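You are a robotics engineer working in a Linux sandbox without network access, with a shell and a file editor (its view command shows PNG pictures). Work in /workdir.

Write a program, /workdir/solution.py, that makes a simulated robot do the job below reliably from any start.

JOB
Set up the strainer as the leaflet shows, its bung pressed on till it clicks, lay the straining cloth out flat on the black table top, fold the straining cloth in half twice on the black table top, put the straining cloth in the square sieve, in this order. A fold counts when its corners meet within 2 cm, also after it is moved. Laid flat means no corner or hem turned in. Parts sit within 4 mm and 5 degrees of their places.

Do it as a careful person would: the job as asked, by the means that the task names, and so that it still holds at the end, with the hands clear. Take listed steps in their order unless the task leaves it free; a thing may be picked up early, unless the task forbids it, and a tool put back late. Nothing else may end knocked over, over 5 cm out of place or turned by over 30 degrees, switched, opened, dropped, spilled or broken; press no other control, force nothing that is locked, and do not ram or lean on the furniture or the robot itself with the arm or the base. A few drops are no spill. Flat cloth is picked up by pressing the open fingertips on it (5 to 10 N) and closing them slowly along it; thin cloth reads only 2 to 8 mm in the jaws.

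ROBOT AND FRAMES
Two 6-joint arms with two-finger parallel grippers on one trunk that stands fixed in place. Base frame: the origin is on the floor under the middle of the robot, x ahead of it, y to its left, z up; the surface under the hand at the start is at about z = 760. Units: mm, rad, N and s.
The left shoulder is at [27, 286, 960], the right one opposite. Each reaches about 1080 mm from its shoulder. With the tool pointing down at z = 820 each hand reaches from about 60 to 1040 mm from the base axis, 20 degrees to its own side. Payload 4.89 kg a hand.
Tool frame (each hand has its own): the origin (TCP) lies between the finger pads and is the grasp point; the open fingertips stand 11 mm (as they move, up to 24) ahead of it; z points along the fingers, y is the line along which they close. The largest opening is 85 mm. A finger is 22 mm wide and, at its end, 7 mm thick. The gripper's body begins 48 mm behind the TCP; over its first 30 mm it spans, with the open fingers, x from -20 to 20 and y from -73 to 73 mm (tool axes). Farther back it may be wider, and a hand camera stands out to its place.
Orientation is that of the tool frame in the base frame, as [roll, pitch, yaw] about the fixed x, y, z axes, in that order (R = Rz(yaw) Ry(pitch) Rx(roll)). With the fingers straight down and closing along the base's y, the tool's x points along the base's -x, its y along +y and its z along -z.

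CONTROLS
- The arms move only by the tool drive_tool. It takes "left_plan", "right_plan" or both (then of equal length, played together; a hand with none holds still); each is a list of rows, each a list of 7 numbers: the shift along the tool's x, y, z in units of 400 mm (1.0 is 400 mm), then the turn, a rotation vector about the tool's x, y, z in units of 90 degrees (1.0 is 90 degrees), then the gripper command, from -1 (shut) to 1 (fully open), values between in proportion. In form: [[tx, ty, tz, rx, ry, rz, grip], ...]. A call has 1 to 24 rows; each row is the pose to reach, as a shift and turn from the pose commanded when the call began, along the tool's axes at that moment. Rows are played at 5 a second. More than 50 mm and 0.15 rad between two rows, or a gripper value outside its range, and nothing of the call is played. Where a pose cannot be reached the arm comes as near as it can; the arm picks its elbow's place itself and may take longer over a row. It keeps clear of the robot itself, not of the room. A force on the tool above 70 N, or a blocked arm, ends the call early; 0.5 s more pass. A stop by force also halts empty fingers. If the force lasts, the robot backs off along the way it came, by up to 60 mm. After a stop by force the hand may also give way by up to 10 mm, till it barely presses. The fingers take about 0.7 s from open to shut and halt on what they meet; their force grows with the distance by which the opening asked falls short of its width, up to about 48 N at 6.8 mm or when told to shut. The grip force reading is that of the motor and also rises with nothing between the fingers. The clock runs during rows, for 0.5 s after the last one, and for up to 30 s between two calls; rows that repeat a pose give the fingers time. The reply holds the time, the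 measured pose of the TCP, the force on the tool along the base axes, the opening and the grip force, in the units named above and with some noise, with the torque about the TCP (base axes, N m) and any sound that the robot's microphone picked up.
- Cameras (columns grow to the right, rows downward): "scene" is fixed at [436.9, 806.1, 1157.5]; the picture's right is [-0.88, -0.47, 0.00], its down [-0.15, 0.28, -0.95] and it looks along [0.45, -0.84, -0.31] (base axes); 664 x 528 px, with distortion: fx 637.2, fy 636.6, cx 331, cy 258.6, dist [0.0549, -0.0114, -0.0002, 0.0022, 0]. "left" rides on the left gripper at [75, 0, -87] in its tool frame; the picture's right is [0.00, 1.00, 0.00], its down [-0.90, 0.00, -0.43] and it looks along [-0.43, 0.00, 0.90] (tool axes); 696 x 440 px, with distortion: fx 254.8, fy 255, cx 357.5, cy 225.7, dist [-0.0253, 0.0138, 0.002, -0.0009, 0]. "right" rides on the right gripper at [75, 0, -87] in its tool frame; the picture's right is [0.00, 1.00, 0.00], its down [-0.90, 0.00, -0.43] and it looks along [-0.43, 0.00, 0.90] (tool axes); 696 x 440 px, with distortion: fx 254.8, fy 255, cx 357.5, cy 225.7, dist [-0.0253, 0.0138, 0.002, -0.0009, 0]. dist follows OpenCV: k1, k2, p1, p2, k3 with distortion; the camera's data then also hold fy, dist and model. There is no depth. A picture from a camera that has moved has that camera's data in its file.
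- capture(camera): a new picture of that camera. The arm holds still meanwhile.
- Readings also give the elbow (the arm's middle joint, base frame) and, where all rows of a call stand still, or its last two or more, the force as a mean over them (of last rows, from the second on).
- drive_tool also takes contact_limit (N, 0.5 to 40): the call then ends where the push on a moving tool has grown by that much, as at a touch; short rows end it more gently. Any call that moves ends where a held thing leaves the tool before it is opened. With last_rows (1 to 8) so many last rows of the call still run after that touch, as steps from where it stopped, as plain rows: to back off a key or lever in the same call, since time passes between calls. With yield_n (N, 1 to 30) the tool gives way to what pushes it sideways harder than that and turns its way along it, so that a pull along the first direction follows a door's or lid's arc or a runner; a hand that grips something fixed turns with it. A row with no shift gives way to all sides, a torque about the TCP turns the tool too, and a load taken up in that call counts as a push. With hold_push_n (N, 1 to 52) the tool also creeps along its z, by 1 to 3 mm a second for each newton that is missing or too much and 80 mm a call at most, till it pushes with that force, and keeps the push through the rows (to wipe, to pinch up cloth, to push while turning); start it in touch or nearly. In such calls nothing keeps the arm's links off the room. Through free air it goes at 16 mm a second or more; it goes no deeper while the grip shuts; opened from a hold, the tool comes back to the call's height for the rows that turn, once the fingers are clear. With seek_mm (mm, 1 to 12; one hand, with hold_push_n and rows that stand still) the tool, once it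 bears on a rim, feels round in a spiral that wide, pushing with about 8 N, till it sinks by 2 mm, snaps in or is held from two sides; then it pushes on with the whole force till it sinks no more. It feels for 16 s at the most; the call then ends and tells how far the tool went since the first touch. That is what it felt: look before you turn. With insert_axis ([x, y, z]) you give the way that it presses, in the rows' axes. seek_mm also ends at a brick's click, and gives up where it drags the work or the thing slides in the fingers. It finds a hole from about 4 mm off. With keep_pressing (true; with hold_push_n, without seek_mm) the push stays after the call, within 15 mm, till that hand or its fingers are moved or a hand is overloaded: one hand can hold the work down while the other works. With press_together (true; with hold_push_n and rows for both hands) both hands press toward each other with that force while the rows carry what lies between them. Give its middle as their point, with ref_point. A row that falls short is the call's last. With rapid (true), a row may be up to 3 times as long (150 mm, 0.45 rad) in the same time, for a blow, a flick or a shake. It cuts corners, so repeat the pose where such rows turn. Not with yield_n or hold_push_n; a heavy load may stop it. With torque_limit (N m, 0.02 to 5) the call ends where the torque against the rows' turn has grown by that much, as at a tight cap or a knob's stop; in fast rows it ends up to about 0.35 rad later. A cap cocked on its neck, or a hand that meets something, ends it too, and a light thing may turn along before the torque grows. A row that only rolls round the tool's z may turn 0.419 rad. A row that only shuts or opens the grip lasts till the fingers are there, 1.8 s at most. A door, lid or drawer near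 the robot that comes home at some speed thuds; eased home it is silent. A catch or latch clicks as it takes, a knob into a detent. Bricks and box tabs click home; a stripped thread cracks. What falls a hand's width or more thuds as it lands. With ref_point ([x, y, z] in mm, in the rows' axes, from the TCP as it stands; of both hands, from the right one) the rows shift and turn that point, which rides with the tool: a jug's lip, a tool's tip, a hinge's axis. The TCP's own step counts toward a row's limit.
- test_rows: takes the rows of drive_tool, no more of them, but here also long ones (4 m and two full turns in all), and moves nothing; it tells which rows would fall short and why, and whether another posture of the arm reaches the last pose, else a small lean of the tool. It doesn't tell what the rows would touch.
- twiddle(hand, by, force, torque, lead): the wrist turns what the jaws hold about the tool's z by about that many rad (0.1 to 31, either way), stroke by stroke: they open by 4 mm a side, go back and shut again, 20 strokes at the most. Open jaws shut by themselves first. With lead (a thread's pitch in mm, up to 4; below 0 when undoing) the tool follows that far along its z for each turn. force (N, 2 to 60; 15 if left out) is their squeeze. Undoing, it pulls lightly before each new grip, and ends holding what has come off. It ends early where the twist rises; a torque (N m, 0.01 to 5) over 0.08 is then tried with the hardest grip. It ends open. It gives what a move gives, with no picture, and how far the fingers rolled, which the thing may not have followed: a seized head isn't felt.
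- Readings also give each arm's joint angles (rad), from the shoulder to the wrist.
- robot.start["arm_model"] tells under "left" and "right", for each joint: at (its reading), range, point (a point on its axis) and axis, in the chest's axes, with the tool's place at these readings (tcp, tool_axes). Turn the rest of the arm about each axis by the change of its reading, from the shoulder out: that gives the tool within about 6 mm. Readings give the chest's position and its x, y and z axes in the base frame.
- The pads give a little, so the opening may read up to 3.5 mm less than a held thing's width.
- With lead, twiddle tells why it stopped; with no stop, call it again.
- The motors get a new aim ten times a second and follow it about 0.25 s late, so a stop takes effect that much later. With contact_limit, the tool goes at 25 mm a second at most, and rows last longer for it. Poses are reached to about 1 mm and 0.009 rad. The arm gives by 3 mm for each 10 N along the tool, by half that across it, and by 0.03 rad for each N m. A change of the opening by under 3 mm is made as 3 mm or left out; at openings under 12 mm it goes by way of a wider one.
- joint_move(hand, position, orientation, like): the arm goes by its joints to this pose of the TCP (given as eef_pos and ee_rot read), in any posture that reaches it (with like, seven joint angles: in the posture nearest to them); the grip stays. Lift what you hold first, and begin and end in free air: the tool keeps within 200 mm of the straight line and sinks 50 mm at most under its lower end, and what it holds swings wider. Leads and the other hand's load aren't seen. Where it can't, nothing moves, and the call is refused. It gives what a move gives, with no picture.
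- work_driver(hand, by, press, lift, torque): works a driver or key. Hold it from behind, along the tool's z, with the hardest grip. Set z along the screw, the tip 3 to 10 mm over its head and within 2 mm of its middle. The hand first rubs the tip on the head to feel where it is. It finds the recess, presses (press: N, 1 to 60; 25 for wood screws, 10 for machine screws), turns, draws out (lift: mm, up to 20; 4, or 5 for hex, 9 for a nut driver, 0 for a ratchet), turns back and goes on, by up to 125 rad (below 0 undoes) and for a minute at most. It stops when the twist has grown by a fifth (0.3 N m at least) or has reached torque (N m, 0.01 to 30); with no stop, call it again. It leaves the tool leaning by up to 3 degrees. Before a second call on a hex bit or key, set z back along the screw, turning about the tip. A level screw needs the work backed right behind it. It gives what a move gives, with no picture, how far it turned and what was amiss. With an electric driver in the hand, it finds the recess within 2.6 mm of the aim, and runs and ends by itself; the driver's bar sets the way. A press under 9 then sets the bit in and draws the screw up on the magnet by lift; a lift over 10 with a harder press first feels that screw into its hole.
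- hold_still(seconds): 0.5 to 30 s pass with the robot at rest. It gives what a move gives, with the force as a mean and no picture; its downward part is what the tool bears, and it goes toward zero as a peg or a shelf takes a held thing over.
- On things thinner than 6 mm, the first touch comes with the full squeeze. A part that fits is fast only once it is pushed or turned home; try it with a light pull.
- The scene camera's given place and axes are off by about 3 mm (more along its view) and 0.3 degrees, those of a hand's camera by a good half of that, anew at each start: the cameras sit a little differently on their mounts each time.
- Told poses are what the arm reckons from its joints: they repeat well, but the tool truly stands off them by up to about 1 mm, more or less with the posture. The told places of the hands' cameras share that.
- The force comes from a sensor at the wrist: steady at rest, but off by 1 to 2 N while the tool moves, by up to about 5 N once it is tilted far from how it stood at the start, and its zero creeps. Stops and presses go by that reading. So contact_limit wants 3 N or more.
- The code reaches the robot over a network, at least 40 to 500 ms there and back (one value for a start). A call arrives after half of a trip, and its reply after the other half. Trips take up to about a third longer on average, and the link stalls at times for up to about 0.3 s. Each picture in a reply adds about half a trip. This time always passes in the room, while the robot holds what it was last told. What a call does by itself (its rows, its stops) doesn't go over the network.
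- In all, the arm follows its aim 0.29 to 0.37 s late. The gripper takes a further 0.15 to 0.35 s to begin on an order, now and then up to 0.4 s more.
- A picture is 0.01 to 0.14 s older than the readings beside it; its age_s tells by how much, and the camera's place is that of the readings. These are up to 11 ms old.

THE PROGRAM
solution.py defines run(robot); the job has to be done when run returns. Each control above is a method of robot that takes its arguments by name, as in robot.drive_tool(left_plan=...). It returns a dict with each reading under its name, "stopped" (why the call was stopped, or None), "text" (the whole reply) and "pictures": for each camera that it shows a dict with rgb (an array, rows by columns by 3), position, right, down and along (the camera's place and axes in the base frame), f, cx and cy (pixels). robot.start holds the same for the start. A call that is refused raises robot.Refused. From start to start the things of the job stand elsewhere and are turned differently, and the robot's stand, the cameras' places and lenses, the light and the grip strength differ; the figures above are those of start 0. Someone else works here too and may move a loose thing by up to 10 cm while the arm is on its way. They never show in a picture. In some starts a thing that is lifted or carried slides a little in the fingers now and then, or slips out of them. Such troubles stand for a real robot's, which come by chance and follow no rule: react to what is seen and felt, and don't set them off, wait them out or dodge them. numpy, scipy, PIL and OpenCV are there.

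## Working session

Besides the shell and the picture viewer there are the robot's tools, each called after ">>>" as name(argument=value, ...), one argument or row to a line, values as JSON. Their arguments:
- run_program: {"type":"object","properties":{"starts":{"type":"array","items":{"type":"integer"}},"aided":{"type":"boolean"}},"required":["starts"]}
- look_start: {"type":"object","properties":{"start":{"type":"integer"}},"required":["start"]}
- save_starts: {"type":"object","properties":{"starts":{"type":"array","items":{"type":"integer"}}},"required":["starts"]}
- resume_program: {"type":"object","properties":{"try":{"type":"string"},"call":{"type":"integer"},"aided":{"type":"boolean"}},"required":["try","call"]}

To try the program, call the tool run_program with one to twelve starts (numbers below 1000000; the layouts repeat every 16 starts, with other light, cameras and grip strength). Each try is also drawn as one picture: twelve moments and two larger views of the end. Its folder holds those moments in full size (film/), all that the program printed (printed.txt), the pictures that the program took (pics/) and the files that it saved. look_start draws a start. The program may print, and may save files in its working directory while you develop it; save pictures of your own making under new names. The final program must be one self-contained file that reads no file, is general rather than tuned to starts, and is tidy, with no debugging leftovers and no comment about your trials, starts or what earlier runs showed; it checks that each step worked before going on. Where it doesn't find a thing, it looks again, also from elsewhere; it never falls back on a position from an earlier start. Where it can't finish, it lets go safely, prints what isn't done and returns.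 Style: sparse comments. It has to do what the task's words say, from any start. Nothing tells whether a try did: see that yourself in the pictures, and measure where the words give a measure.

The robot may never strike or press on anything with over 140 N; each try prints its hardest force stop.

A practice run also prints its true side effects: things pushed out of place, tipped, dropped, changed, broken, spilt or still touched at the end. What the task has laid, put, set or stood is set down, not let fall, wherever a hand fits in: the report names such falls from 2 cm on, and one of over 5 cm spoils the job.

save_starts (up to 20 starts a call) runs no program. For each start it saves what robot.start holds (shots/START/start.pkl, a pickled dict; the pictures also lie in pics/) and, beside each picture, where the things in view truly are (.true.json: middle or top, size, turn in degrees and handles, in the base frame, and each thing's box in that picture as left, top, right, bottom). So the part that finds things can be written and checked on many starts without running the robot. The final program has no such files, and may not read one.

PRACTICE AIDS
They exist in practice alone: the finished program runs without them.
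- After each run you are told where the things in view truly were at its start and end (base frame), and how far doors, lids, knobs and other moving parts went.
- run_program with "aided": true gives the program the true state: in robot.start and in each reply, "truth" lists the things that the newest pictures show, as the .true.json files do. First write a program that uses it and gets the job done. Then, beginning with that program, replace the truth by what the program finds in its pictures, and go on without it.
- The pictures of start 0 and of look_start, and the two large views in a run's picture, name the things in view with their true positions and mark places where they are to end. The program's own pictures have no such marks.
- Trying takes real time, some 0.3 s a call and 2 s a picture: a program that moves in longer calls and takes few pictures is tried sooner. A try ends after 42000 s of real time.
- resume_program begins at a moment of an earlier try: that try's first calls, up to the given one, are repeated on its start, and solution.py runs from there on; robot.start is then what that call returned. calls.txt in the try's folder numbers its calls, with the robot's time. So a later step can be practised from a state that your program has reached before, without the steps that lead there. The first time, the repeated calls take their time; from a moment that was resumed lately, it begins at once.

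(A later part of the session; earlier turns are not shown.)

```bash
cd /workdir; cat dev/h_cloth.py | head -520
```

```text
# ---------------------------------------------------------------- the cloth

def on_tips(tip, R, opening=0.0):
    """The tool's position with the lowest edge of its fingertips at the height of tip, about that point."""
    return tip - R[:, 2] * tip_length(opening) + UP * (11 * abs(R[2, 0]) + (8 + opening / 2) * abs(R[2, 1]))


@dataclass
class Spot:
    """Where to pinch. The fingers close across the ridge, and the one on the side of still stays in place."""

    place: np.ndarray
    ridge: np.ndarray
    opening: float
    hem: np.ndarray = None
    still: np.ndarray = None
    cost: float = 0.0
    slant: np.ndarray = (0.0, 0.0, 0.0)
    hand: str = None


@dataclass
class Runway:
    """Where the cloth's middle is to lie, the direction in which it is drawn there, and the hands' last lean."""

    score: float
    centre: np.ndarray
    way: np.ndarray
    lean: float


class Job(Strainer):
    """Spreads the cloth, folds it twice and lays it in the sieve."""

    def __init__(self, robot):
        super().__init__(robot)
        self.folds = self.setbacks = self.near_misses = self.stalls = 0
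        self.smoothed = self.widest = self.allowance = 0.0
        self.held, self.brushed = [], False
        self.spots, self.stills = {}, {}
        self.crease, self.near_sieve = np.zeros(3), False
        self.rng = np.random.default_rng(0)
        self.cloth = np.array([600.0, 50.0, TABLE])

    # ------------------------------------------------------------ looking

    def outline_in(self, views):
        zones = [self.table.zone(v, ("board",)) for v in views]
        outline = Outline.find(views, zones, [cloth_mask(v, zone) for v, zone in zip(views, zones)], self.cloth)
        if outline is not None:
            self.cloth = at(outline.middle, TABLE)
            self.table.mark("cloth", outline.points, CLOTH_HEAP)
        return outline

    def see_cloth(self):
        """The cloth's outline from above, through both hands' cameras."""
        arms = self.arms
        for attempt in range(4):
            aim = self.cloth
            poses = {h: arms.eye_pose(h, aim + [0, s * 115, 0], 0.0, 440, 95) for h, s in zip(HANDS, (1, -1))}
            poses = {h: pose or arms.home(h) for h, pose in poses.items()}
            arms.move_all({h: arms.route(h, *pose, 85.0) for h, pose in poses.items()})
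            _S["tag"] = "see"
            outline = self.outline_in([arms.look(h) for h in HANDS])
            if outline is None:
                self.cloth = np.array([600.0, 50.0, TABLE])
                self.outline_in(self.overview(self.rng.uniform(-40, 40)))
            elif not outline.cut.any() or norm(self.cloth - aim) < 30 or attempt == 3:
                return outline
        raise Mishap("the cloth can't be seen on the table")

    # ------------------------------------------------------------ moves

    def ground(self, q):
        board = morph(self.table.things["board"][0], cv2.MORPH_DILATE, 8)
        return TABLE + RAIL_HEIGHT * float(self.table.grid.value(board, q)[0])

    def poses_over(self, hand, spot, heights):
        arms, points = self.arms, gripper_points(spot.opening)
        place = spot.place + UP * (self.ground(spot.place) - TABLE)
        for flip, lean in itertools.product((0, np.pi), (0, 0.15, 0.3, -0.15, -0.3)):
            R = turn(spot.slant) @ down(bearing(spot.ridge) + flip, lean)
            p = on_tips(place, R, spot.opening)
            if arms.slack(hand, p, R) > 0 and arms.clearance(p, R, points, heights) > -1:
                strain = abs(wrap(heading_of(R) - arms.azimuth(hand, p, R))) + 3 * abs(lean) + norm((p - arms.base[hand])[:2]) / 50
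                yield hand, p, R, spot, spot.cost + strain + 5 * (spot.hand == OTHER[hand])

    def reach_for(self, *plans, hands=HANDS, within=()):
        """Brings the hands over the cloth by the first plan that works. A plan gives each hand some spots to choose from."""
        arms = self.arms
        heights = self.table.heights(("cloth", "board", *within), 8)
        for plan in plans:
            options = [option for order in itertools.permutations(hands, len(plan)) for option in itertools.product(*(
                [pose for spot in spots for pose in self.poses_over(hand, spot, heights)] for hand, spots in zip(order, plan)))]
            costs = [sum(cost for *_, cost in option) + self.rng.normal() * self.setbacks for option in options]
            for option in (options[k] for k in np.argsort(costs)[:300]):
                poses = {hand: (p, R) for hand, p, R, *_ in option}
                if len(poses) == 1:
                    arms.give_way(OTHER[option[0][0]], option[0][1])
                if arms.gap({hand: (p + self.shift(spot, R, spot.opening), R) for hand, p, R, spot, _ in option}) < ARM_GAP:
                    continue
                ways = {hand: arms.route(hand, p + UP * 60, R, spot.opening) for hand, p, R, spot, _ in option}
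                if arms.reaches({hand: way + [(poses[hand][0] + UP * 10,)] for hand, way in ways.items()}):
                    log("plan", [k for k, q in enumerate(plans) if q is plan], [(hand, spot.place[:2].round(), spot.cost) for hand, _, _, spot, _ in option])
                    arms.move_all(ways)
                    self.spots = {hand: spot for hand, _, _, spot, _ in option}
                    self.stills = {hand: R.T @ self.shift(spot, R, 1) for hand, _, R, spot, _ in option}
                    return poses
        raise Mishap("no way to reach the cloth")

    @staticmethod
    def shift(spot, R, closed):
        """How the hand moves while the fingers close by so much."""
        return np.zeros(3) if spot.still is None else R[:, 1] * np.sign(R[:, 1] @ spot.still) * closed / 2

    def touch(self, poses):
        self.arms.move_all({h: [(p + UP * 14, R)] for h, (p, R) in poses.items()}, 25.0)
        self.arms.move_all({h: [(p - UP * 8, R)] for h, (p, R) in poses.items()}, 4.0, contact_limit=4)

    def press(self, openings, force, **options):
        """Runs each hand's fingers through some openings while their tips bear on the cloth."""
        arms, paths = self.arms, {}
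        for hand, steps in openings.items():
            p, R = arms.pos(hand), arms.rot(hand)
            closed = steps[0] - np.r_[steps[0], steps[:-1]]
            # Rows that don't move would each wait for the fingers.
            paths[hand] = [(p + R @ self.stills[hand] * closed[k] + R[:, 0] * 0.3 * (k % 2) * (k < len(steps) - 2), R, opening)
                           for k, opening in enumerate(steps)]
        arms.play(paths, hold_push_n=force, **options)

    def pinch(self, poses):
        arms = self.arms
        self.touch(poses)
        for _ in range(4):
            first = {h: min(self.spots[h].opening, round(arms.width(h) + 2)) for h in poses}
            closing = [85] * 4 + list(np.arange(max(first.values()) - 4, 12.5, -4)) + [0] * 5
            with suppress(Slipped):
                self.press({h: np.minimum(closing, first[h] * (first[h] > 12)) for h in poses}, 7)
                arms.move_all({h: [(arms.pos(h) + UP * 10,)] for h in poses})
                break
        log("pinched", [(h, arms.width(h)) for h in poses])
        if not all(arms.holds(h) for h in poses):
            self.unpinch(poses)
            raise Mishap("the fingers didn't get hold of the cloth")

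    def clamp(self, hand, openings):
        arms = self.arms
        p, R = arms.pos(hand), arms.rot(hand)
        arms.play({hand: [(p + R[:, 0] * 0.3 * (k % 2 == 0), R, opening) for k, opening in enumerate(openings)]})

    def check_hold(self, hands):
        if not all(self.arms.holds(h) for h in hands):
            raise Slipped("the cloth isn't in the fingers")

    def unpinch(self, hands, force=4):
        """Sets a pinch down and opens it along the table, which takes its pleat out."""
        arms = self.arms
        widest = {h: max(self.spots[h].opening + 4, 44) for h in hands}
        opening = np.arange(13, max(widest.values()), 4.0)
        with suppress(Slipped):
            arms.move_all({h: [(on_tips(at(arms.tip(h), TABLE - 12), arms.rot(h)),)] for h in hands}, 4.0, contact_limit=4)
            self.press({h: np.minimum([0] * 3 + list(opening) + [85] * 3, widest[h]) for h in hands}, force)
        if min(arms.width(h) for h in hands) < 40:
            arms.play({h: [(arms.pos(h), arms.rot(h), widest[h])] * 3 for h in hands})
        arms.move_all({h: [(arms.pos(h) + UP * 70,)] for h in hands}, 15.0)

    def runways(self, size, lead_in, yaws, near=(520.0, 30.0), leans=(0.0,)):
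        """Places for laying down a rectangle, the best first."""
        table, grid = self.table, self.table.grid
        free = table.room(("cloth",)).astype(np.float32)
        tall = table.heights(("cloth", "board"), 10) > TABLE
        unsafe = tall | ~table.top & (grid.xy[..., 0] > table.edge + 20)
        cost = 0.05 * np.linalg.norm(grid.xy - near, axis=2)
        half = norm(size) / 2 + max(lead_in, 50) + grid.step
        window = Grid((-half, -half), (half, half), grid.step)

        def share(mask, ahead, yaw, length, width):
            kernel = window.polygon(square(toward(yaw) * ahead, yaw, length, width))
            return cv2.filter2D(mask.astype(np.float32), -1, kernel / kernel.sum())

        found = []
        for k, yaw in enumerate(yaws):
            body = window.polygon(square((0, 0), yaw, *size)).astype(np.uint8)
            score = np.minimum(cv2.erode(free, body), 45) - 600 * share(free == 0, 0, yaw, *size) - cost - 2 * k
            score -= 60 * share(unsafe, -(size[0] + lead_in) / 2, yaw, lead_in, size[1])
            score -= 200 * share(tall, size[0] / 2 - 20, yaw, 90, size[1] + 40) + 900 * share(tall, 0, yaw, *size)
            for lean in leans:
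                wrists = square(toward(yaw) * (size[0] / 2 - 14 + 266 * np.sin(lean)), yaw, 0, size[1] - 50)
                room = np.min([np.linalg.norm(grid.xy + w - base[:2], axis=2) for w in wrists[1:3] for base in self.arms.base.values()], 0)
                total = score - 3 * np.maximum(BODY_CLEAR + 12 - room, 0) - 70 * (leans[0] - lean)
                for _ in range(6):
                    cell = np.unravel_index(np.argmax(total), grid.shape)
                    found.append(Runway(total[cell], at(grid.place(cell), TABLE), toward(yaw), lean))
                    total[np.linalg.norm(grid.xy - grid.place(cell), axis=2) < 18] = -np.inf
        return sorted(found, key=lambda runway: -runway.score)

    def apart(self, tips, uprights, lean=0.0):
        """Poses on these fingertips, leaning away from each other by so much."""
        poses = {}
        for hand in HANDS:
            R = turn(np.cross(UP, unit(at(tips[hand] - tips[OTHER[hand]], 0))) * lean) @ uprights[hand]
            poses[hand] = on_tips(tips[hand], R), R
        return poses

    def spaced(self, stages):
        """Waypoints through stages of (fingertips, rotations), with the least lean that keeps the arms apart."""
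        for lean in (0, 0.1, 0.2, 0.3, 0.4):
            poses = [self.apart(*stage, lean) for stage in stages]
            if min(self.arms.gap(pose) for pose in poses) > ARM_GAP:
                break
        return {hand: [pose[hand] for pose in poses] for hand in HANDS}

    def hang_pair(self, start, way, most):
        """Lifts the cloth to hang from both hands at start, taut and across the way. Returns their grips."""
        arms = self.arms
        span = norm(arms.tip("left") - arms.tip("right")) - 8
        middle = (arms.tip("left") + arms.tip("right")) / 2
        line = unit(at(arms.tip("left") - arms.tip("right"), 0))
        across = np.cross(UP, way) * np.sign(np.cross(UP, way)[1])
        swing = wrap(bearing(across) - bearing(line))
        swings = {}
        for h, s in zip(HANDS, (1, -1)):
            now, there = arms.azimuth(h, arms.pos(h), arms.rot(h)), arms.azimuth(h, start + s * across * 100, down())
            twist = wrap(heading_of(arms.rot(h)) - now) + wrap(now - there)
            swings[h] = np.clip(twist + swing + wrap(bearing(-s * line) - bearing(self.spots[h].hem)), -2.6, 2.6) - twist

        def stage(carried, lifted, turned, span):
            centre = at(middle + (start - middle) * carried, middle[2] + (start[2] - middle[2]) * lifted)
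            return ({h: centre + s * turn(UP * swing * turned) @ line * span / 2 for h, s in zip(HANDS, (1, -1))},
                    {h: down(heading_of(arms.rot(h)) + swings[h] * turned) for h in HANDS})

        early = np.interp(middle[0] - start[0], [100, 250], [0, 0.4])
        shares = (early, 0.6, 0), (0.5, 0.8, 0.25), (0.7, 1, 0.5), (0.85, 1, 0.75), (1, 1, 1)
        taut = stage(1, 1, 1, max(most, span + 20))
        ways = self.spaced([stage(*share, span) for share in shares] + [taut])
        arms.move_all({h: way[:-1] for h, way in ways.items()}, 20.0)
        self.check_hold(HANDS)
        arms.move_all({h: way[-1:] for h, way in ways.items()}, 3.0, contact_limit=3.5)
        span = norm(arms.tip("left") - arms.tip("right")) - 6
        log("span", span)
        peek(self, "hang")
        return {h: (s * across * span / 2, taut[1][h]) for h, s in zip(HANDS, (1, -1))}

    @staticmethod
    def swing(hang):
        """Stages (behind its end, height) of a lay that swings the cloth back first, so that no hem is tucked under."""
        back, top = 0.73 * hang + 98, 1.1 * hang + 21
        return [(0.46 * hang + 36, top), (back, top), (back, top), (back - 105, top - 85),
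                (0.45 * hang - 30, 0.75 * hang - 68), (0.15 * hang + 12, 0.2 * hang), (0, 5)]

    @staticmethod
    def over_edge(hang, edge):
        """Stages of a lay that draws the cloth in over the table's edge, which lies so far behind its end."""
        return [(edge - 170, hang + 26), (edge + 45, hang + 26), (edge + 45, hang - 80), (edge - 150, 95), (55, 42), (0, 5)]

    def lay(self, grips, runways, lead, stages, first_lean, rapid=True):
        """Lays the hanging cloth on the best runway along which the hands stay clear of things. They end so far beyond its middle."""
        arms = self.arms
        heights = self.table.heights(("cloth",), 6)
        points = {h: np.vstack([gripper_points(0), gripper_points(46) + self.stills[h] * 46]) for h in HANDS}
        heights[heights <= TABLE] -= 20
        for scale, runway in sorted(itertools.product((1, 0.85, 0.7), runways), key=lambda o: -o[1].score - 250 * o[0]):
            end, steps = runway.centre + runway.way * lead, stages(runway)
            spin = turn(UP * wrap(bearing(runway.way) - bearing(runways[0].way)))
            leans = np.interp(range(len(steps)), [2, len(steps) - 1], [first_lean, runway.lean])
            ways = self.spaced([({h: end - runway.way * behind + UP * height + spin @ offset * scale for h, (offset, _) in grips.items()},
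                                 {h: turn(np.cross(UP, runway.way) * lean) @ spin @ R for h, (_, R) in grips.items()})
                                for (behind, height), lean in zip(steps, leans)])
            if all(min(arms.clearance(*pose, points[h], heights) for pose in way) > 0 and arms.slack(h, *way[-1]) > -4
                   for h, way in ways.items()):
                break
        else:
            raise Mishap("no room to lay the cloth down")
        log("lay", end[:2].round(), runway.way[:2], scale, round(runways[0].score - runway.score), runway.lean)
        self.cloth, self.crease = runway.centre, runway.way
        arms.move_all({hand: way[:1] for hand, way in ways.items()}, 20.0)
        arms.rest(1.0)
        self.check_hold(HANDS)
        if rapid:
            arms.play(arms.rows({hand: way[1:-1] for hand, way in ways.items()}, 149.0, 0.44), rapid=True)
        else:
            arms.move_all({hand: way[1:-1] for hand, way in ways.items()}, 16.0)
        arms.move_all({hand: way[-1:] for hand, way in ways.items()}, 12.0)
        self.check_hold(HANDS)

    def draw_out(self, hand):
        """Draws the cloth out long from one hand, which brings a corner out at its far end."""
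        arms = self.arms
        arms.move(OTHER[hand], at(arms.pos(OTHER[hand]), max(arms.pos(OTHER[hand])[2], TABLE + 150)), opening=50.0)
        arms.park(OTHER[hand])
        side = 1 if hand == "left" else -1
        runway = self.runways((440, 200), 110, side * np.radians([120, 140, 100, 160, 80, 60]))[0]
        self.cloth, way = runway.centre, runway.way
        end, path = self.cloth + way * 170, []
        for behind, height, lean in ((490, 430, 0.8), (360, 350, 0.8), (32, 26, 0), (0, 6, 0)):
            R = turn(np.cross(UP, way) * lean) @ down(bearing(-way))
            path.append((on_tips(end - way * behind + UP * height, R), R))
        arms.move(hand, at((2 * arms.pos(hand) + path[0][0]) / 3, max(arms.pos(hand)[2], TABLE + 280)), step=25.0)
        arms.move_all({hand: path[:1]}, 25.0)
        self.check_hold([hand])
        arms.move_all({hand: path[1:]}, 18.0)
        self.unpinch([hand])

    def put_cloth_down(self):
        arms = self.arms
        hands = [h for h in HANDS if arms.holds(h)]
        if len(hands) == 1:
            self.draw_out(hands[0])
        elif hands:
            middle = (arms.tip("left") + arms.tip("right")) / 2
            offsets = {h: at(arms.tip(h) - middle, 0) for h in hands}
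            self.cloth = self.runways(2 * np.abs(offsets["left"][:2]) + 160, 10, [0.0], middle[:2])[0].centre
            arms.move_all({h: [(at(arms.pos(h) + self.cloth - middle, arms.pos(h)[2]),),
                               (on_tips(self.cloth + offsets[h] + UP * 20, arms.rot(h)),)] for h in hands}, 20.0)
            self.unpinch(hands)

    def recover(self):
        if self.sieve is not None:
            self.setbacks += 1
            try:
                self.arms.rest()
                self.put_cloth_down()
            except Mishap as mishap:
                print("while setting the cloth down:", mishap)
        super().recover()

    # ------------------------------------------------------------ spreading

    def corner_spots(self, corner, held, hand, shallow):
        """Pinches at a corner with their ridge along one of its hems, where the cloth folds most readily.

        A shallow pinch takes only the layer that juts out farthest."""
        hem, side = corner.hems[held], corner.hems[1 - held]
        deep = np.interp(corner.quality, [0.1, 0.4], [5, 0]) + min(self.setbacks, 2) * 3
        tip = at(corner.tip, TABLE)
        if shallow:
            return [Spot(tip + hem * 30 + side * 1, side, 36, hem, hem, hand=hand)]
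        return [Spot(tip + hem * (25 + deep) + side * (14 + deep), side, 36 + deep, hem, hem, hand=hand),
                Spot(tip + hem * (20 + deep) + side * (25 + deep), hem, 38 + deep, hem, cost=4, hand=hand)]

    def hem_spots(self, corner, hem):
        """Pinches at a corner and near the end of a stretch of the outline that begins there."""
        middle, d = fit_line(hem[-22:-4])
        side = np.array([-d[1], d[0]]) * np.sign(cross(hem[12] - hem[0], corner.inward))
        first = at(corner.tip, TABLE) + corner.inward * 30
        second = at(middle + d * max(0, 150 - norm(middle - corner.tip)) + side * 22, TABLE)
        line = unit(second - first)
        return [[Spot(first, line, 38, line)], [Spot(second, -line, 38, -line)]]

    def lay_sheet(self, inward):
        """Lays out what both hands have pinched, drawing it toward the robot or away from it."""
        yaws = np.pi * inward + np.radians([0, 8, -8, 16, -16, 25, -25])
        near = (520.0 if inward else self.table.edge + 230, 30.0)
        runways = self.runways((CLOTH_SIDE, CLOTH_SIDE), 80 if inward else 150, yaws, near)
        best, lead, hang = runways[0], CLOTH_SIDE / 2 - 14, CLOTH_SIDE - 18

        def stages(runway):
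            return self.swing(hang) if inward else self.over_edge(hang, lead + (runway.centre[0] - self.table.edge) / runway.way[0])

        behind, height = stages(best)[0]
        grips = self.hang_pair(best.centre + best.way * (lead - behind) + UP * height, best.way, 420)
        hang += np.clip(0.4 * (205 - 2 * norm(grips["left"][0])), 0, 50)
        self.lay(grips, runways, lead, stages, 0.3 if inward else 0.5, inward)
        tips = {h: self.arms.tip(h) for h in HANDS}
        self.held = [tips[h] + unit(tips[h] - tips[OTHER[h]]) * 30 for h in HANDS]
        self.brushed = not inward
        self.unpinch(HANDS)

    def lift_off(self):
        self.arms.move_all({h: [(self.arms.pos(h) + UP * 12,), (self.arms.pos(h) + UP * 50, None, 20.0)] for h in HANDS}, 10.0)

    def smooth(self, corners):
        """Strokes opposite corners apart with the fingertips."""
        arms = self.arms
        for a, b in ((corners[0], corners[2]), (corners[1], corners[3])):
            d = at(unit(b - a), 0)
            pull = np.clip((CLOTH_SIDE * np.sqrt(2) - norm(b - a)) / 2 + 4, 6, 18)
            poses = self.reach_for([[Spot(at(q, TABLE) + e * 32, d, 0.0)] for q, e in ((a, d), (b, -d))])
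            self.touch(poses)
            outward = {h: unit(at(arms.pos(h) - arms.pos(OTHER[h]), 0)) for h in HANDS}
            arms.play({h: [(arms.pos(h) + outward[h] * x, arms.rot(h), 0.0) for x in np.r_[0, 0, np.arange(0, pull + 1, 3)]]
                       for h in HANDS}, hold_push_n=4)
            self.lift_off()

    def turn_out(self, corner, opposite, depth):
        """One hand pins the cloth. The other sweeps just over it, turns back a tip folded in so deep, and pats its crease."""
        arms = self.arms
        d = at(unit(corner - opposite), 0)
        start = Spot(at(corner, TABLE) - d * (2 * depth + 26), np.cross(UP, d), 0.0)
        pins = [Spot(at(opposite, TABLE) + d * x, ridge, 0.0) for x in (60, 120) for ridge in (d, start.ridge)]
        self.touch(self.reach_for([[start], pins]))
        hand = next(h for h in HANDS if self.spots[h] is start)
        p, pin = arms.pos(hand), arms.pos(OTHER[hand]) - UP * 1.2
        stops = [(p + d * x + UP * z,) for x, z in ((0, 2.5), (depth + 31, 2.5), (depth + 31, -1.5), (depth + 31, -1.5))]
        arms.move_all({hand: stops, OTHER[hand]: [(pin,)] * len(stops)}, 5.0)
        self.lift_off()

    def best_pair(self, outline, corners):
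        """The two corners most likely to be the ends of one hem, anticlockwise, and how likely that is.

        A hem from which the cloth can be drawn over the table's edge is preferred, for that brushes out what is tucked under."""
        def merit(a, b):
            arc, sag = outline.between(a, b)
            shape = np.interp(norm(a.tip - b.tip), [120, 220, 325, 350], [0, 1, 1, 0]) * np.interp(sag, [14, 60], [1, 0.3])
            return shape * np.interp(arc, [180, 275, 298, 335, 380], [0.2, 0.35, 1, 1, 0.4]) * (a.quality + 0.06) * (b.quality + 0.06)

        def preference(pair):
            return merit(*pair) * np.interp(unit(pair[1].tip - pair[0].tip)[1], [-0.6, -0.3], [0.3, 1])

        pair = max(((a, b) for a, b in itertools.permutations(corners, 2) if outline.steps(a, b) > 0), key=preference, default=None)
        return pair, merit(*pair) if pair else 0.0

    def spread(self, outline):
        """One round of work on a cloth that isn't flat yet. Rounds that gain nothing make the next ones try other ways."""
        corners, blunt, _ = outline.quad()
        shortest, area = side_lengths(corners).min(), outline.area / CLOTH_SIDE ** 2
        if shortest > max(272, self.smoothed + 4) and area > 0.86 and blunt.max() < 10.5:
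            self.smoothed = shortest
            log("ACT smooth")
            return self.smooth(corners)
        k = int(np.argmax(blunt))
        if self.brushed and shortest > 295 and 8 < blunt[k] < 22 and corners[k, 0] < self.cloth[0]:
            self.brushed, self.allowance = False, 2.0
            log("ACT sweep")
            return self.turn_out(corners[k], corners[k - 2], blunt[k])
        found = outline.corners()
        if not found:
            raise Mishap("no corner of the cloth shows")
        if not self.widest - 0.2 < area < self.widest + 0.05:
            self.widest, self.stalls = area, 0
        elif not self.setbacks:
            self.widest, self.stalls = max(self.widest, area), self.stalls + 1
        doubled = self.stalls > 0 and area < 0.7
        for c in found:
            c.quality *= np.exp(self.rng.normal() * 0.15 * (1 + 3 * self.setbacks + min(self.stalls, 4)))
            if any(norm(c.tip - q[:2]) < 45 for q in self.held):
                c.quality *= 0.3 if doubled else 1 if self.stalls else 2
        self.smoothed, self.allowance, self.brushed = 0.0, 0.0, False

        pair, merit = self.best_pair(outline, found)
        corner, hem = max(((c, outline.hem(c, s)) for c in found for s in (1, -1)),
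                          key=lambda o: o[0].quality * min(norm(o[1][-1] - o[0].tip), 240))
        log("corners", [(c.tip.astype(int).tolist(), round(c.quality, 2)) for c in found], merit, norm(hem[-1] - corner.tip))
        plans = []
        if merit > 0.03:
            shallow = doubled and not self.setbacks
            plans.append([self.corner_spots(c, k, HANDS[1 - k], shallow) for k, c in enumerate(pair)])
        if corner.quality > 0.15 and norm(hem[-1] - corner.tip) > 110 + 25 * self.setbacks:
            plans.append(self.hem_spots(corner, hem))
        log("ACT", ("pair" if merit > 0.03 else "hem" if plans else "bulge") + f" st{self.stalls}", len(plans))
        corner = max(found, key=lambda c: (c.quality + 0.02) * norm(c.tip - outline.middle))
        plans += [self.hem_spots(corner, outline.to_bulge(corner, self.rng)) for _ in range(3)]
        single = [[Spot(at(c.tip, TABLE) + c.inward * 30, c.inward, 40, cost=-5 * c.quality) for c in found]]
        poses = self.reach_for(*([single] if self.stalls % 5 == 4 else plans + [single]))
        self.pinch(poses)
        self.held = []
        if len(poses) == 1:
            return self.draw_out(*poses)
        # Drawn toward the side on which its held hem lies, the cloth keeps the same face up.
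        left, right = (self.spots[h].place[:2] for h in HANDS)
        self.lay_sheet(bool(cross(left - right, (left + right) / 2 - outline.points.mean(0)) > 0))

    # ------------------------------------------------------------ folding

    def grip_single(self, a, b):
        d = unit(b - a)
        self.pinch(self.reach_for([[Spot(a + d * 22, d, 38, d)], [Spot(b - d * 22, -d, 38, -d)]]))

    def grip_double(self, a, b):
        """Grips the middles of the first fold, a, and of the hems opposite, b.

        Pinched shut, the hems would slip on each other. So they are pushed up into a loop, which is clamped off the table."""
        arms, d = self.arms, unit(b - a)
        hems = Spot(b - d * 22, -d, 80, -d)
        poses = self.reach_for([[Spot(a + d * 24, d, 50, d)], [hems]])
        first, second = sorted(HANDS, key=lambda h: self.spots[h] is hems)
        self.touch(poses)
        self.press({first: np.r_[50, 50, np.linspace(50, 13, 12), [0] * 5], second: np.r_[80, 80, np.linspace(80, 24, 14), 24, 24, 24]},
                   7, keep_pressing=True)
        peek(self, "arch")
        with suppress(Slipped):
            arms.move(second, arms.pos(second) + UP * 8.5)
        self.clamp(second, (18, 13, 0, 0))
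        log("pinched", [(h, arms.width(h)) for h in (first, second)], peek(self, "clamp"))
        if arms.width(second) < TWO_LAYERS or not arms.holds(first):
            self.unpinch(HANDS)
            raise Mishap("the fingers didn't get hold of both layers")

    def fold(self, corners, k):
        """Takes the cloth by the middles of the side that ends at corner k and the one opposite, and lays it down doubled."""
        arms = self.arms
        a, b = (at((corners[i - 1] + corners[i]) / 2, TABLE) for i in (k, k - 2))
        (self.grip_double if self.folds else self.grip_single)(a, b)
        pleat = 27 if self.folds else 19
        yaws = np.pi + np.radians([0, 10, -10, 20, -20, -30])
        runways = self.runways((CLOTH_SIDE / 2 + 24, norm(b - a)), 60, yaws, (500.0, 60.0), (0.7, 0.55, 0.4, 0.25))
        best, lead = runways[0], CLOTH_SIDE / 4 - 0.76 * pleat
        stages = self.swing(CLOTH_SIDE / 2 + 6 - pleat)
        grips = self.hang_pair(best.centre + best.way * (lead - stages[0][0]) + UP * stages[0][1], best.way, norm(b - a) - 20)
        self.folds += 1
        self.lay(grips, runways, lead, lambda runway: stages, 0.1)
        arms.play({h: [(arms.pos(h), arms.rot(h), x) for x in (14, 26, 26)] for h in HANDS})
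        back = self.crease * (0.9 * pleat + 10)
        arms.move_all({h: [(arms.pos(h) + back + UP * 12,), (arms.pos(h) + back + self.crease * 10 + UP * 85, R, 44.0)]
                       for h, (_, R) in grips.items()}, 12.0)

    # ------------------------------------------------------------ into the sieve

    def sieve_floor(self):
        return self.sieve[:3] - UP * (SIEVE_HEIGHT - SIEVE_WALL)

    def check_sieve(self):
        """Follows a shift of the whole strainer, and seats the sieve anew if it has been unseated."""
        before, pose = self.sieve, self.measure_sieve("left", self.sieve)
        if norm(pose[:3] - before[:3]) > 1.5 or norm(pose[4:6]) > 0.025:
            self.set_pan(self.pan + np.r_[pose[:2] - before[:2], wrap(pose[3] - before[3], np.pi / 2)])
            self.recheck_covered_pan()
            self.sieve, self.sighting = None, pose
```

```bash
cd /workdir; sed -n 520,700p dev/h_cloth.py; cat dev/y_run.py dev/z_dev.py dev/m9.py dev/m18.py dev/mk.sh dev/final.py dev/st.py
```

```text
            self.sieve, self.sighting = None, pose
            self.persist("the sieve", self.fit_sieve_step, 8)

    def scoop(self, place, inward):
        """A fresh fold stands a little off the table. A slanted finger slides under it, and the jaws shut on its faces."""
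        arms = self.arms
        ridge = np.cross(inward, UP)
        poses = self.reach_for(*([[Spot(place - inward * 6, ridge, 26, slant=ridge * slant)]] for slant in (0.9, 0.75, 0.6)), hands=["left"])
        self.touch(poses)
        arms.move("left", arms.pos("left") + UP * 0.8 + inward * (30 + 3 * self.setbacks), step=4.0)
        arms.play({"left": [(arms.pos("left") + inward * k / 2, arms.rot("left"), w) for k, w in enumerate((20, 14, 0, 0, 0))]})
        log("pinched", arms.width("left"))
        self.check_hold(["left"])

    def way_into_sieve(self, heading):
        """A direction, near the heading, and poses that draw the hanging cloth in over the rim so that it trails out flat."""
        arms, options = self.arms, []
        heights = self.table.heights(("cloth", "sieve", "pan", "walls"), 25)
        points = np.vstack([gripper_points(30), box_corners((-80, 0, 80), (-25, 25), (170,))])
        stages = [(-180, 230, 0), (-180, 146, 0), (-115, 135, 0), (-75, 105, 0), (-40, 45, 0.2), (0, 18, 0.3), (60, 11, 0.3)]
        for way in (toward(self.sieve[3] + k * np.pi / 2) for k in range(4)):
            swing, path = wrap(bearing(way) - heading), []
            for along, height, slant in stages:
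                R = turn(np.cross(UP, way) * slant) @ down(heading_of(arms.rot("left")) + swing)
                path.append((on_tips(self.sieve_floor() + way * along + UP * height, R), R))
            slack = min(arms.slack("left", *pose) for pose in path)
            clear = min(arms.clearance(*pose, points, heights) for pose in path[:2])
            options.append((min(slack, 50) + min(clear, 0) - 10 * abs(swing), way, path))
        return max(options, key=lambda option: option[0])[1:]

    def put_in_sieve(self, corners):
        arms = self.arms
        k = self.crease_side(corners)
        along = at(unit(corners[k] - corners[k - 1]), 0)
        inward = np.cross(UP, along)
        arms.park("right")
        self.scoop(at((corners[k - 1] + corners[k]) / 2, TABLE) + along * (0, 10, -10)[self.setbacks % 3], inward)
        peek(self, "scooped")
        self.near_sieve = True
        way, path = self.way_into_sieve(bearing(-inward))
        upright = down(heading_of(arms.rot("left")))
        arms.move("left", on_tips(arms.tip("left") + inward * 100 + UP * 175, upright), upright, step=12.0)
        peek(self, "lifted")
        arms.move_all({"left": [(at(arms.pos("left"), path[0][0][2]),), path[0]]}, 22.0)
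        arms.rest(1.0)
        self.check_hold(["left"])
        arms.move_all({"left": path[1:]}, 10.0)
        self.check_hold(["left"])
        self.crease = way
        arms.play({"left": [(arms.pos("left") + way * 7, arms.rot("left"), 14.0)] * 3})
        arms.move("left", arms.pos("left") + UP * 80, step=8.0)

    def outline_in_sieve(self):
        """The outline of whatever cloth shows within the sieve's rim, or None."""
        _S["tag"] = "sieve"
        view = self.arms.inspect("left", self.sieve[:3], bearing(self.sieve[:3] - self.arms.base["left"]), 290, 75)
        rim = np.c_[square(self.sieve, self.sieve[3], SIEVE_SIDE - 4), np.full(4, self.sieve[2])]
        zone = cv2.fillConvexPoly(np.zeros_like(view.clear), view.project(rim).astype(np.int32), 1) > 0
        pale = morph((view.tint(1) < 0.1) & (view.grey > 0.4 * np.percentile(view.grey[zone], 95)), cv2.MORPH_OPEN, 2)
        return Outline.find([view], [zone], [pale], self.sieve, self.sieve_floor()[2] + 6)

    def take_from_sieve(self, outline):
        offset = (outline.points.mean(0) - self.sieve[:2]) @ turn(UP * self.sieve[3])[:2, :2]
        spot = self.sieve_floor() + turn(UP * self.sieve[3]) @ at(np.clip(offset, -50, 50), 0)
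        self.pinch(self.reach_for([[Spot(spot, toward(self.sieve[3]), 56)]], hands=["left"], within=("sieve", "pan", "walls")))
        self.arms.move("left", self.arms.pos("left") + UP * 330, step=20.0)
        self.put_cloth_down()

    # ------------------------------------------------------------ judging

    def is_flat(self, outline):
        """Whether the outline is the cloth's full square. Each near miss makes the test a little less strict."""
        corners, blunt, stray = outline.quad()
        lack, leeway = CLOTH_SIDE - side_lengths(corners).min(), min(self.near_misses, 2)
        flat = (lack < 8 + leeway and blunt.max() < 7 + leeway + self.allowance and stray < 11
                and abs(outline.area / CLOTH_SIDE ** 2 - 1.015) < 0.04 and outline.cut.mean() < 0.15)
        self.near_misses += lack < 18 and not flat
        return flat

    def is_folded(self, outline):
        """Whether the outline has the size that the folds give. A layer that juts out makes it larger."""
        corners, blunt, stray = outline.quad()
        k = self.crease_side(corners)
        excess = np.roll(side_lengths(corners), 1 - k) - np.array([1 / self.folds, 0.5] * 2) * CLOTH_SIDE
        blunt = np.roll(blunt, 1 - k)
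        return (-12 < excess.min() and excess[0::2].max() < 14 and excess[1::2].max() < 7 + 3 * self.folds
                and blunt[:2].max() < 18 and blunt[2:].max() < 12 and stray < 13 and outline.cut.mean() < 0.08)

    def crease_side(self, corners):
        """The last fold runs from corner k - 1 to corner k."""
        return max(range(4), key=lambda k: (corners[k - 1] + corners[k]) @ self.crease[:2])

    def cloth_step(self):
        if self.near_sieve:
            outline = self.outline_in_sieve()
            if outline is not None:
                log("in sieve", side_lengths(outline.quad()[0]).round(), outline.area / (CLOTH_SIDE / 2) ** 2, outline.cut.mean(), outline.quad()[1:])
                if self.folds == 2 and self.is_folded(outline):
                    return True
                self.folds = 0
                self.take_from_sieve(outline)
            self.near_sieve = False
        outline = self.see_cloth()
        corners, blunt, stray = outline.quad()
        log("quad", corners.round().tolist(), side_lengths(corners).round(), blunt.round(), round(stray, 1), round(outline.area / CLOTH_SIDE ** 2, 3), outline.cut.mean())
        if self.is_flat(outline):
            log("ACT fold 1")
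            along = np.abs(np.diff(corners, axis=0)[:2, 0])
            self.folds, self.smoothed, self.widest, self.held = 0, 0.0, 0.0, []
            self.fold(corners, 1 + int(along[1] > along[0]))
        elif self.folds == 1 and self.is_folded(outline):
            log("ACT fold 2")
            self.fold(corners, self.crease_side(corners))
            self.check_sieve()
        elif self.folds == 2 and self.setbacks < 4 and self.is_folded(outline):
            log("ACT transfer")
            self.put_in_sieve(corners)
        else:
            self.folds = 0
            self.spread(outline)
        self.setbacks = 0
        return False

    def do_cloth(self):
        if "cloth" in self.table.things:
            self.cloth = at(self.table.grid.xy[self.table.things["cloth"][0]].mean(0), TABLE)
        self.persist("the cloth", self.cloth_step, CLOTH_ROUNDS)


def run(robot):
    job = Job(robot)
    steps = [("press the bung on", job.do_bung), ("seat the bars", job.do_bars), ("seat the sieve", job.do_sieve),
             ("spread the cloth, fold it twice and put it in the sieve", job.do_cloth)]
    try:
        while steps:
            steps[0][1]()
            del steps[0]
    except GiveUp as trouble:
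        print(f"Stopped: {trouble}. Not done: {'; '.join(name for name, _ in steps)}.")
        job.recover()
    else:
        print("The job is done.")


import pickle, builtins, traceback, time, os, re
np.set_printoptions(precision=2, suppress=True, linewidth=200, legacy="1.25")
_S = {"t": 0.0, "n": 0, "meta": [], "calls": 0}
_m = re.search(r"start(\d+)", os.getcwd())
START = int(_m.group(1)) if _m else -1

def print(*a, **k):
    with open("log.txt", "a") as f:
        builtins.print(f"[{_S['calls']} {_S['t']:.0f}s p{_S['n']}]", *a, file=f)
    with open("clock.txt", "a") as f:
        builtins.print(_S['calls'], _S['t'], time.time(), str(a[0])[:20], file=f)

log = print

class Spy:
    def __init__(self, robot):
        self._r, self.start, self.Refused = robot, robot.start, robot.Refused
        self.truth = robot.start.get("truth")
        if "arm_model" not in self.start or "left_eef_pos" not in self.start:
            self.start = dict(self.hold_still(seconds=0.5))
            self.start["arm_model"] = {"left": {"point": [[60, 420, 0]]}, "right": {"point": [[60, -420, 0]]}}
    def __getattr__(self, name):
        f = getattr(self._r, name)
        def call(**k):
            r = f(**k)
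            _S["calls"] += 1
            _S["t"] = r.get("time", _S["t"])
            if name == "capture":
                self.truth = r.get("truth"); self.pic = r["pictures"][k["camera"]]
            extra = [l for l in r["text"].split("\n") if not l.startswith(("left_", "right_", "chest", "time", "taken", "stops so far")) and "as much as was" not in l and "joints allow" not in l and "every row" not in l]
            if extra: print("   >>", " | ".join(extra)[:130 if name == "test_rows" else 300])
            return r
        return call

_look = Arms.look
def _look2(self, camera):
    v = _look(self, camera)
    _S["n"] += 1
    pic = {k: x for k, x in self.robot.pic.items() if k != "rgb"}
    _S["meta"].append(dict(pic=pic, cam=camera, opening=self.width(camera) if camera in HANDS else None, mount=self.mount.get(camera),
                           truth=self.robot.truth, call=_S["calls"], tag=_S.pop("tag", None), now={k: x for k, x in self.now.items() if k not in ("pictures", "text", "truth", "arm_model")}))
    pickle.dump(_S["meta"], open("meta.pkl", "wb"))
    v.truth = self.robot.truth
    for t in v.truth or []:
        if t["name"] == "straining cloth" and _S.get("cloth"):
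            K = np.array(t["own_corners"])
            print("   truth", K.astype(int).tolist(), t["top_z"], t["lies_open"], np.linalg.norm(K - np.roll(K, -1, 0), axis=1).astype(int))
    return v
Arms.look = _look2

def peek(job, tag=None):
    _S["tag"] = tag
    v = job.arms.look("scene")
    t = [t for t in v.truth or [] if t["name"] == "straining cloth"]
    return np.array(t[0]["own_corners"]) if t else None

_recover = Bench.recover
def _recover2(self):
    _S["mishaps"] = _S.get("mishaps", 0) + 1
    if _S["mishaps"] > _S.get("cap", 8): raise RuntimeError("dev cap")
    _recover(self)
Bench.recover = _recover2

_do_cloth = Job.do_cloth
def _do_cloth2(job):
    _S["cloth"] = True; _S["mishaps"] = 0; print("ASSEMBLED")
    pickle.dump(dict(table=job.table.__dict__ | {"grid": None}, pan=job.pan, sieve=job.sieve, mount=job.arms.mount), open("state.pkl", "wb"))
    _do_cloth(job); print("FINISHED", peek(job))
Job.do_cloth = _do_cloth2
main = run

def run(robot):
    try:
        main(Spy(robot))
    except BaseException:
        print(traceback.format_exc())
        builtins.print(traceback.format_exc().splitlines()[-1])


CLOTH_ROUNDS = 5
FOLDS = 0
def main(robot):
    job = resumed(robot)
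    job.table.things.pop("cloth", None); job.cloth = np.array([520.0, 60.0, TABLE]); _S["cap"] = 1
    job.folds, job.crease = FOLDS, np.array([-1.0, 0, 0])
    job.do_cloth(); print("DONE")

def close(job, q, hand="left"):
    job.arms.park(OTHER[hand]); _S["tag"] = "close"
    job.arms.inspect(hand, at(q, TABLE), 0.0, 170, 70)

def look(job):
    o = job.see_cloth(); c, b, s = o.quad()
    log("quad", c.round().tolist(), side_lengths(c).round(), b.round(), round(s, 1), round(o.area / CLOTH_SIDE ** 2, 3), o.cut.mean())
    return o, c, b

def main(robot):
    job = resumed(robot)
    job.table.things.pop("cloth", None); job.cloth = np.array([520.0, 60.0, TABLE])
    EXP(job)
#!/bin/bash
cd /workdir; cat dev/[a-y]_*.py dev/z_dev.py $(for m in "$@"; do echo dev/$m.py; done) > solution.py; python3 -m py_compile solution.py && date
import glob,re
s="".join(open(f).read() for f in sorted(glob.glob('/workdir/dev/[a-y]_*.py')))
s="\n".join(l for l in s.split("\n") if not re.match(r'\s*(log\(|peek\(|_S\[)',l))
assert "_S" not in re.sub(r"[A-Z]_S","",s), [l for l in s.split("\n") if re.search(r"\b_S\b",l)]
open('/workdir/solution.py','w').write(s); compile(s,'s','exec'); print(len(s.split("\n")),"lines; longest",max(map(len,s.split("\n"))))
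import sys,base64,zlib,os
exec(open('/workdir/dev/t.py').read())
d='/workdir/runs/'+sys.argv[1]
if os.path.exists(d+'/state.pkl'): st=pickle.load(open(d+'/state.pkl','rb'))
else:
    r=Run(d);t=table_of(r);b=Bench.__new__(Bench);b.table=t
    tr={x['name']:x for m in r.meta for x in (m['truth'] or []) if 'centre' in x}
    yaw=lambda x:np.radians([v for k,v in x.items() if 'turn' in k or 'yaw' in k][0])
    pan=np.r_[tr['straining pan']['centre'][:2],yaw(tr['straining pan'])];b.set_pan(pan)
    b.note_loose_things([r[n] for n in range(1,5)])
    sv=np.r_[tr['square sieve']['centre'][:2],844.5,pan[2],0,0]
    st=dict(table=t.__dict__|{'grid':None},pan=pan,sieve=sv,mount={m['cam']:m['mount'] for m in r.meta})
st['table']['leaflet']=st['table']['leaflet'].round()
open('/workdir/dev/stdata.py','w').write('''
def resumed(robot):
    import zlib, base64
    st = pickle.loads(zlib.decompress(base64.b64decode(%r)))
    job = Job(robot)
    job.table.__dict__.update(st["table"] | {"grid": job.table.grid})
    job.table.edge = job.table.grid.xy[job.table.top][:, 0].min() - 4
    job.pan, job.sieve, job.arms.mount = st["pan"], st["sieve"], st["mount"]
    job.table.mark("sieve", square(job.sieve, job.sieve[3], SIEVE_SIDE), job.sieve[2] - TABLE + 2)
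    pickle.dump(st, open("state.pkl", "wb"))
    _S["cloth"] = True
    return job
''' % base64.b64encode(zlib.compress(pickle.dumps(st))))
```

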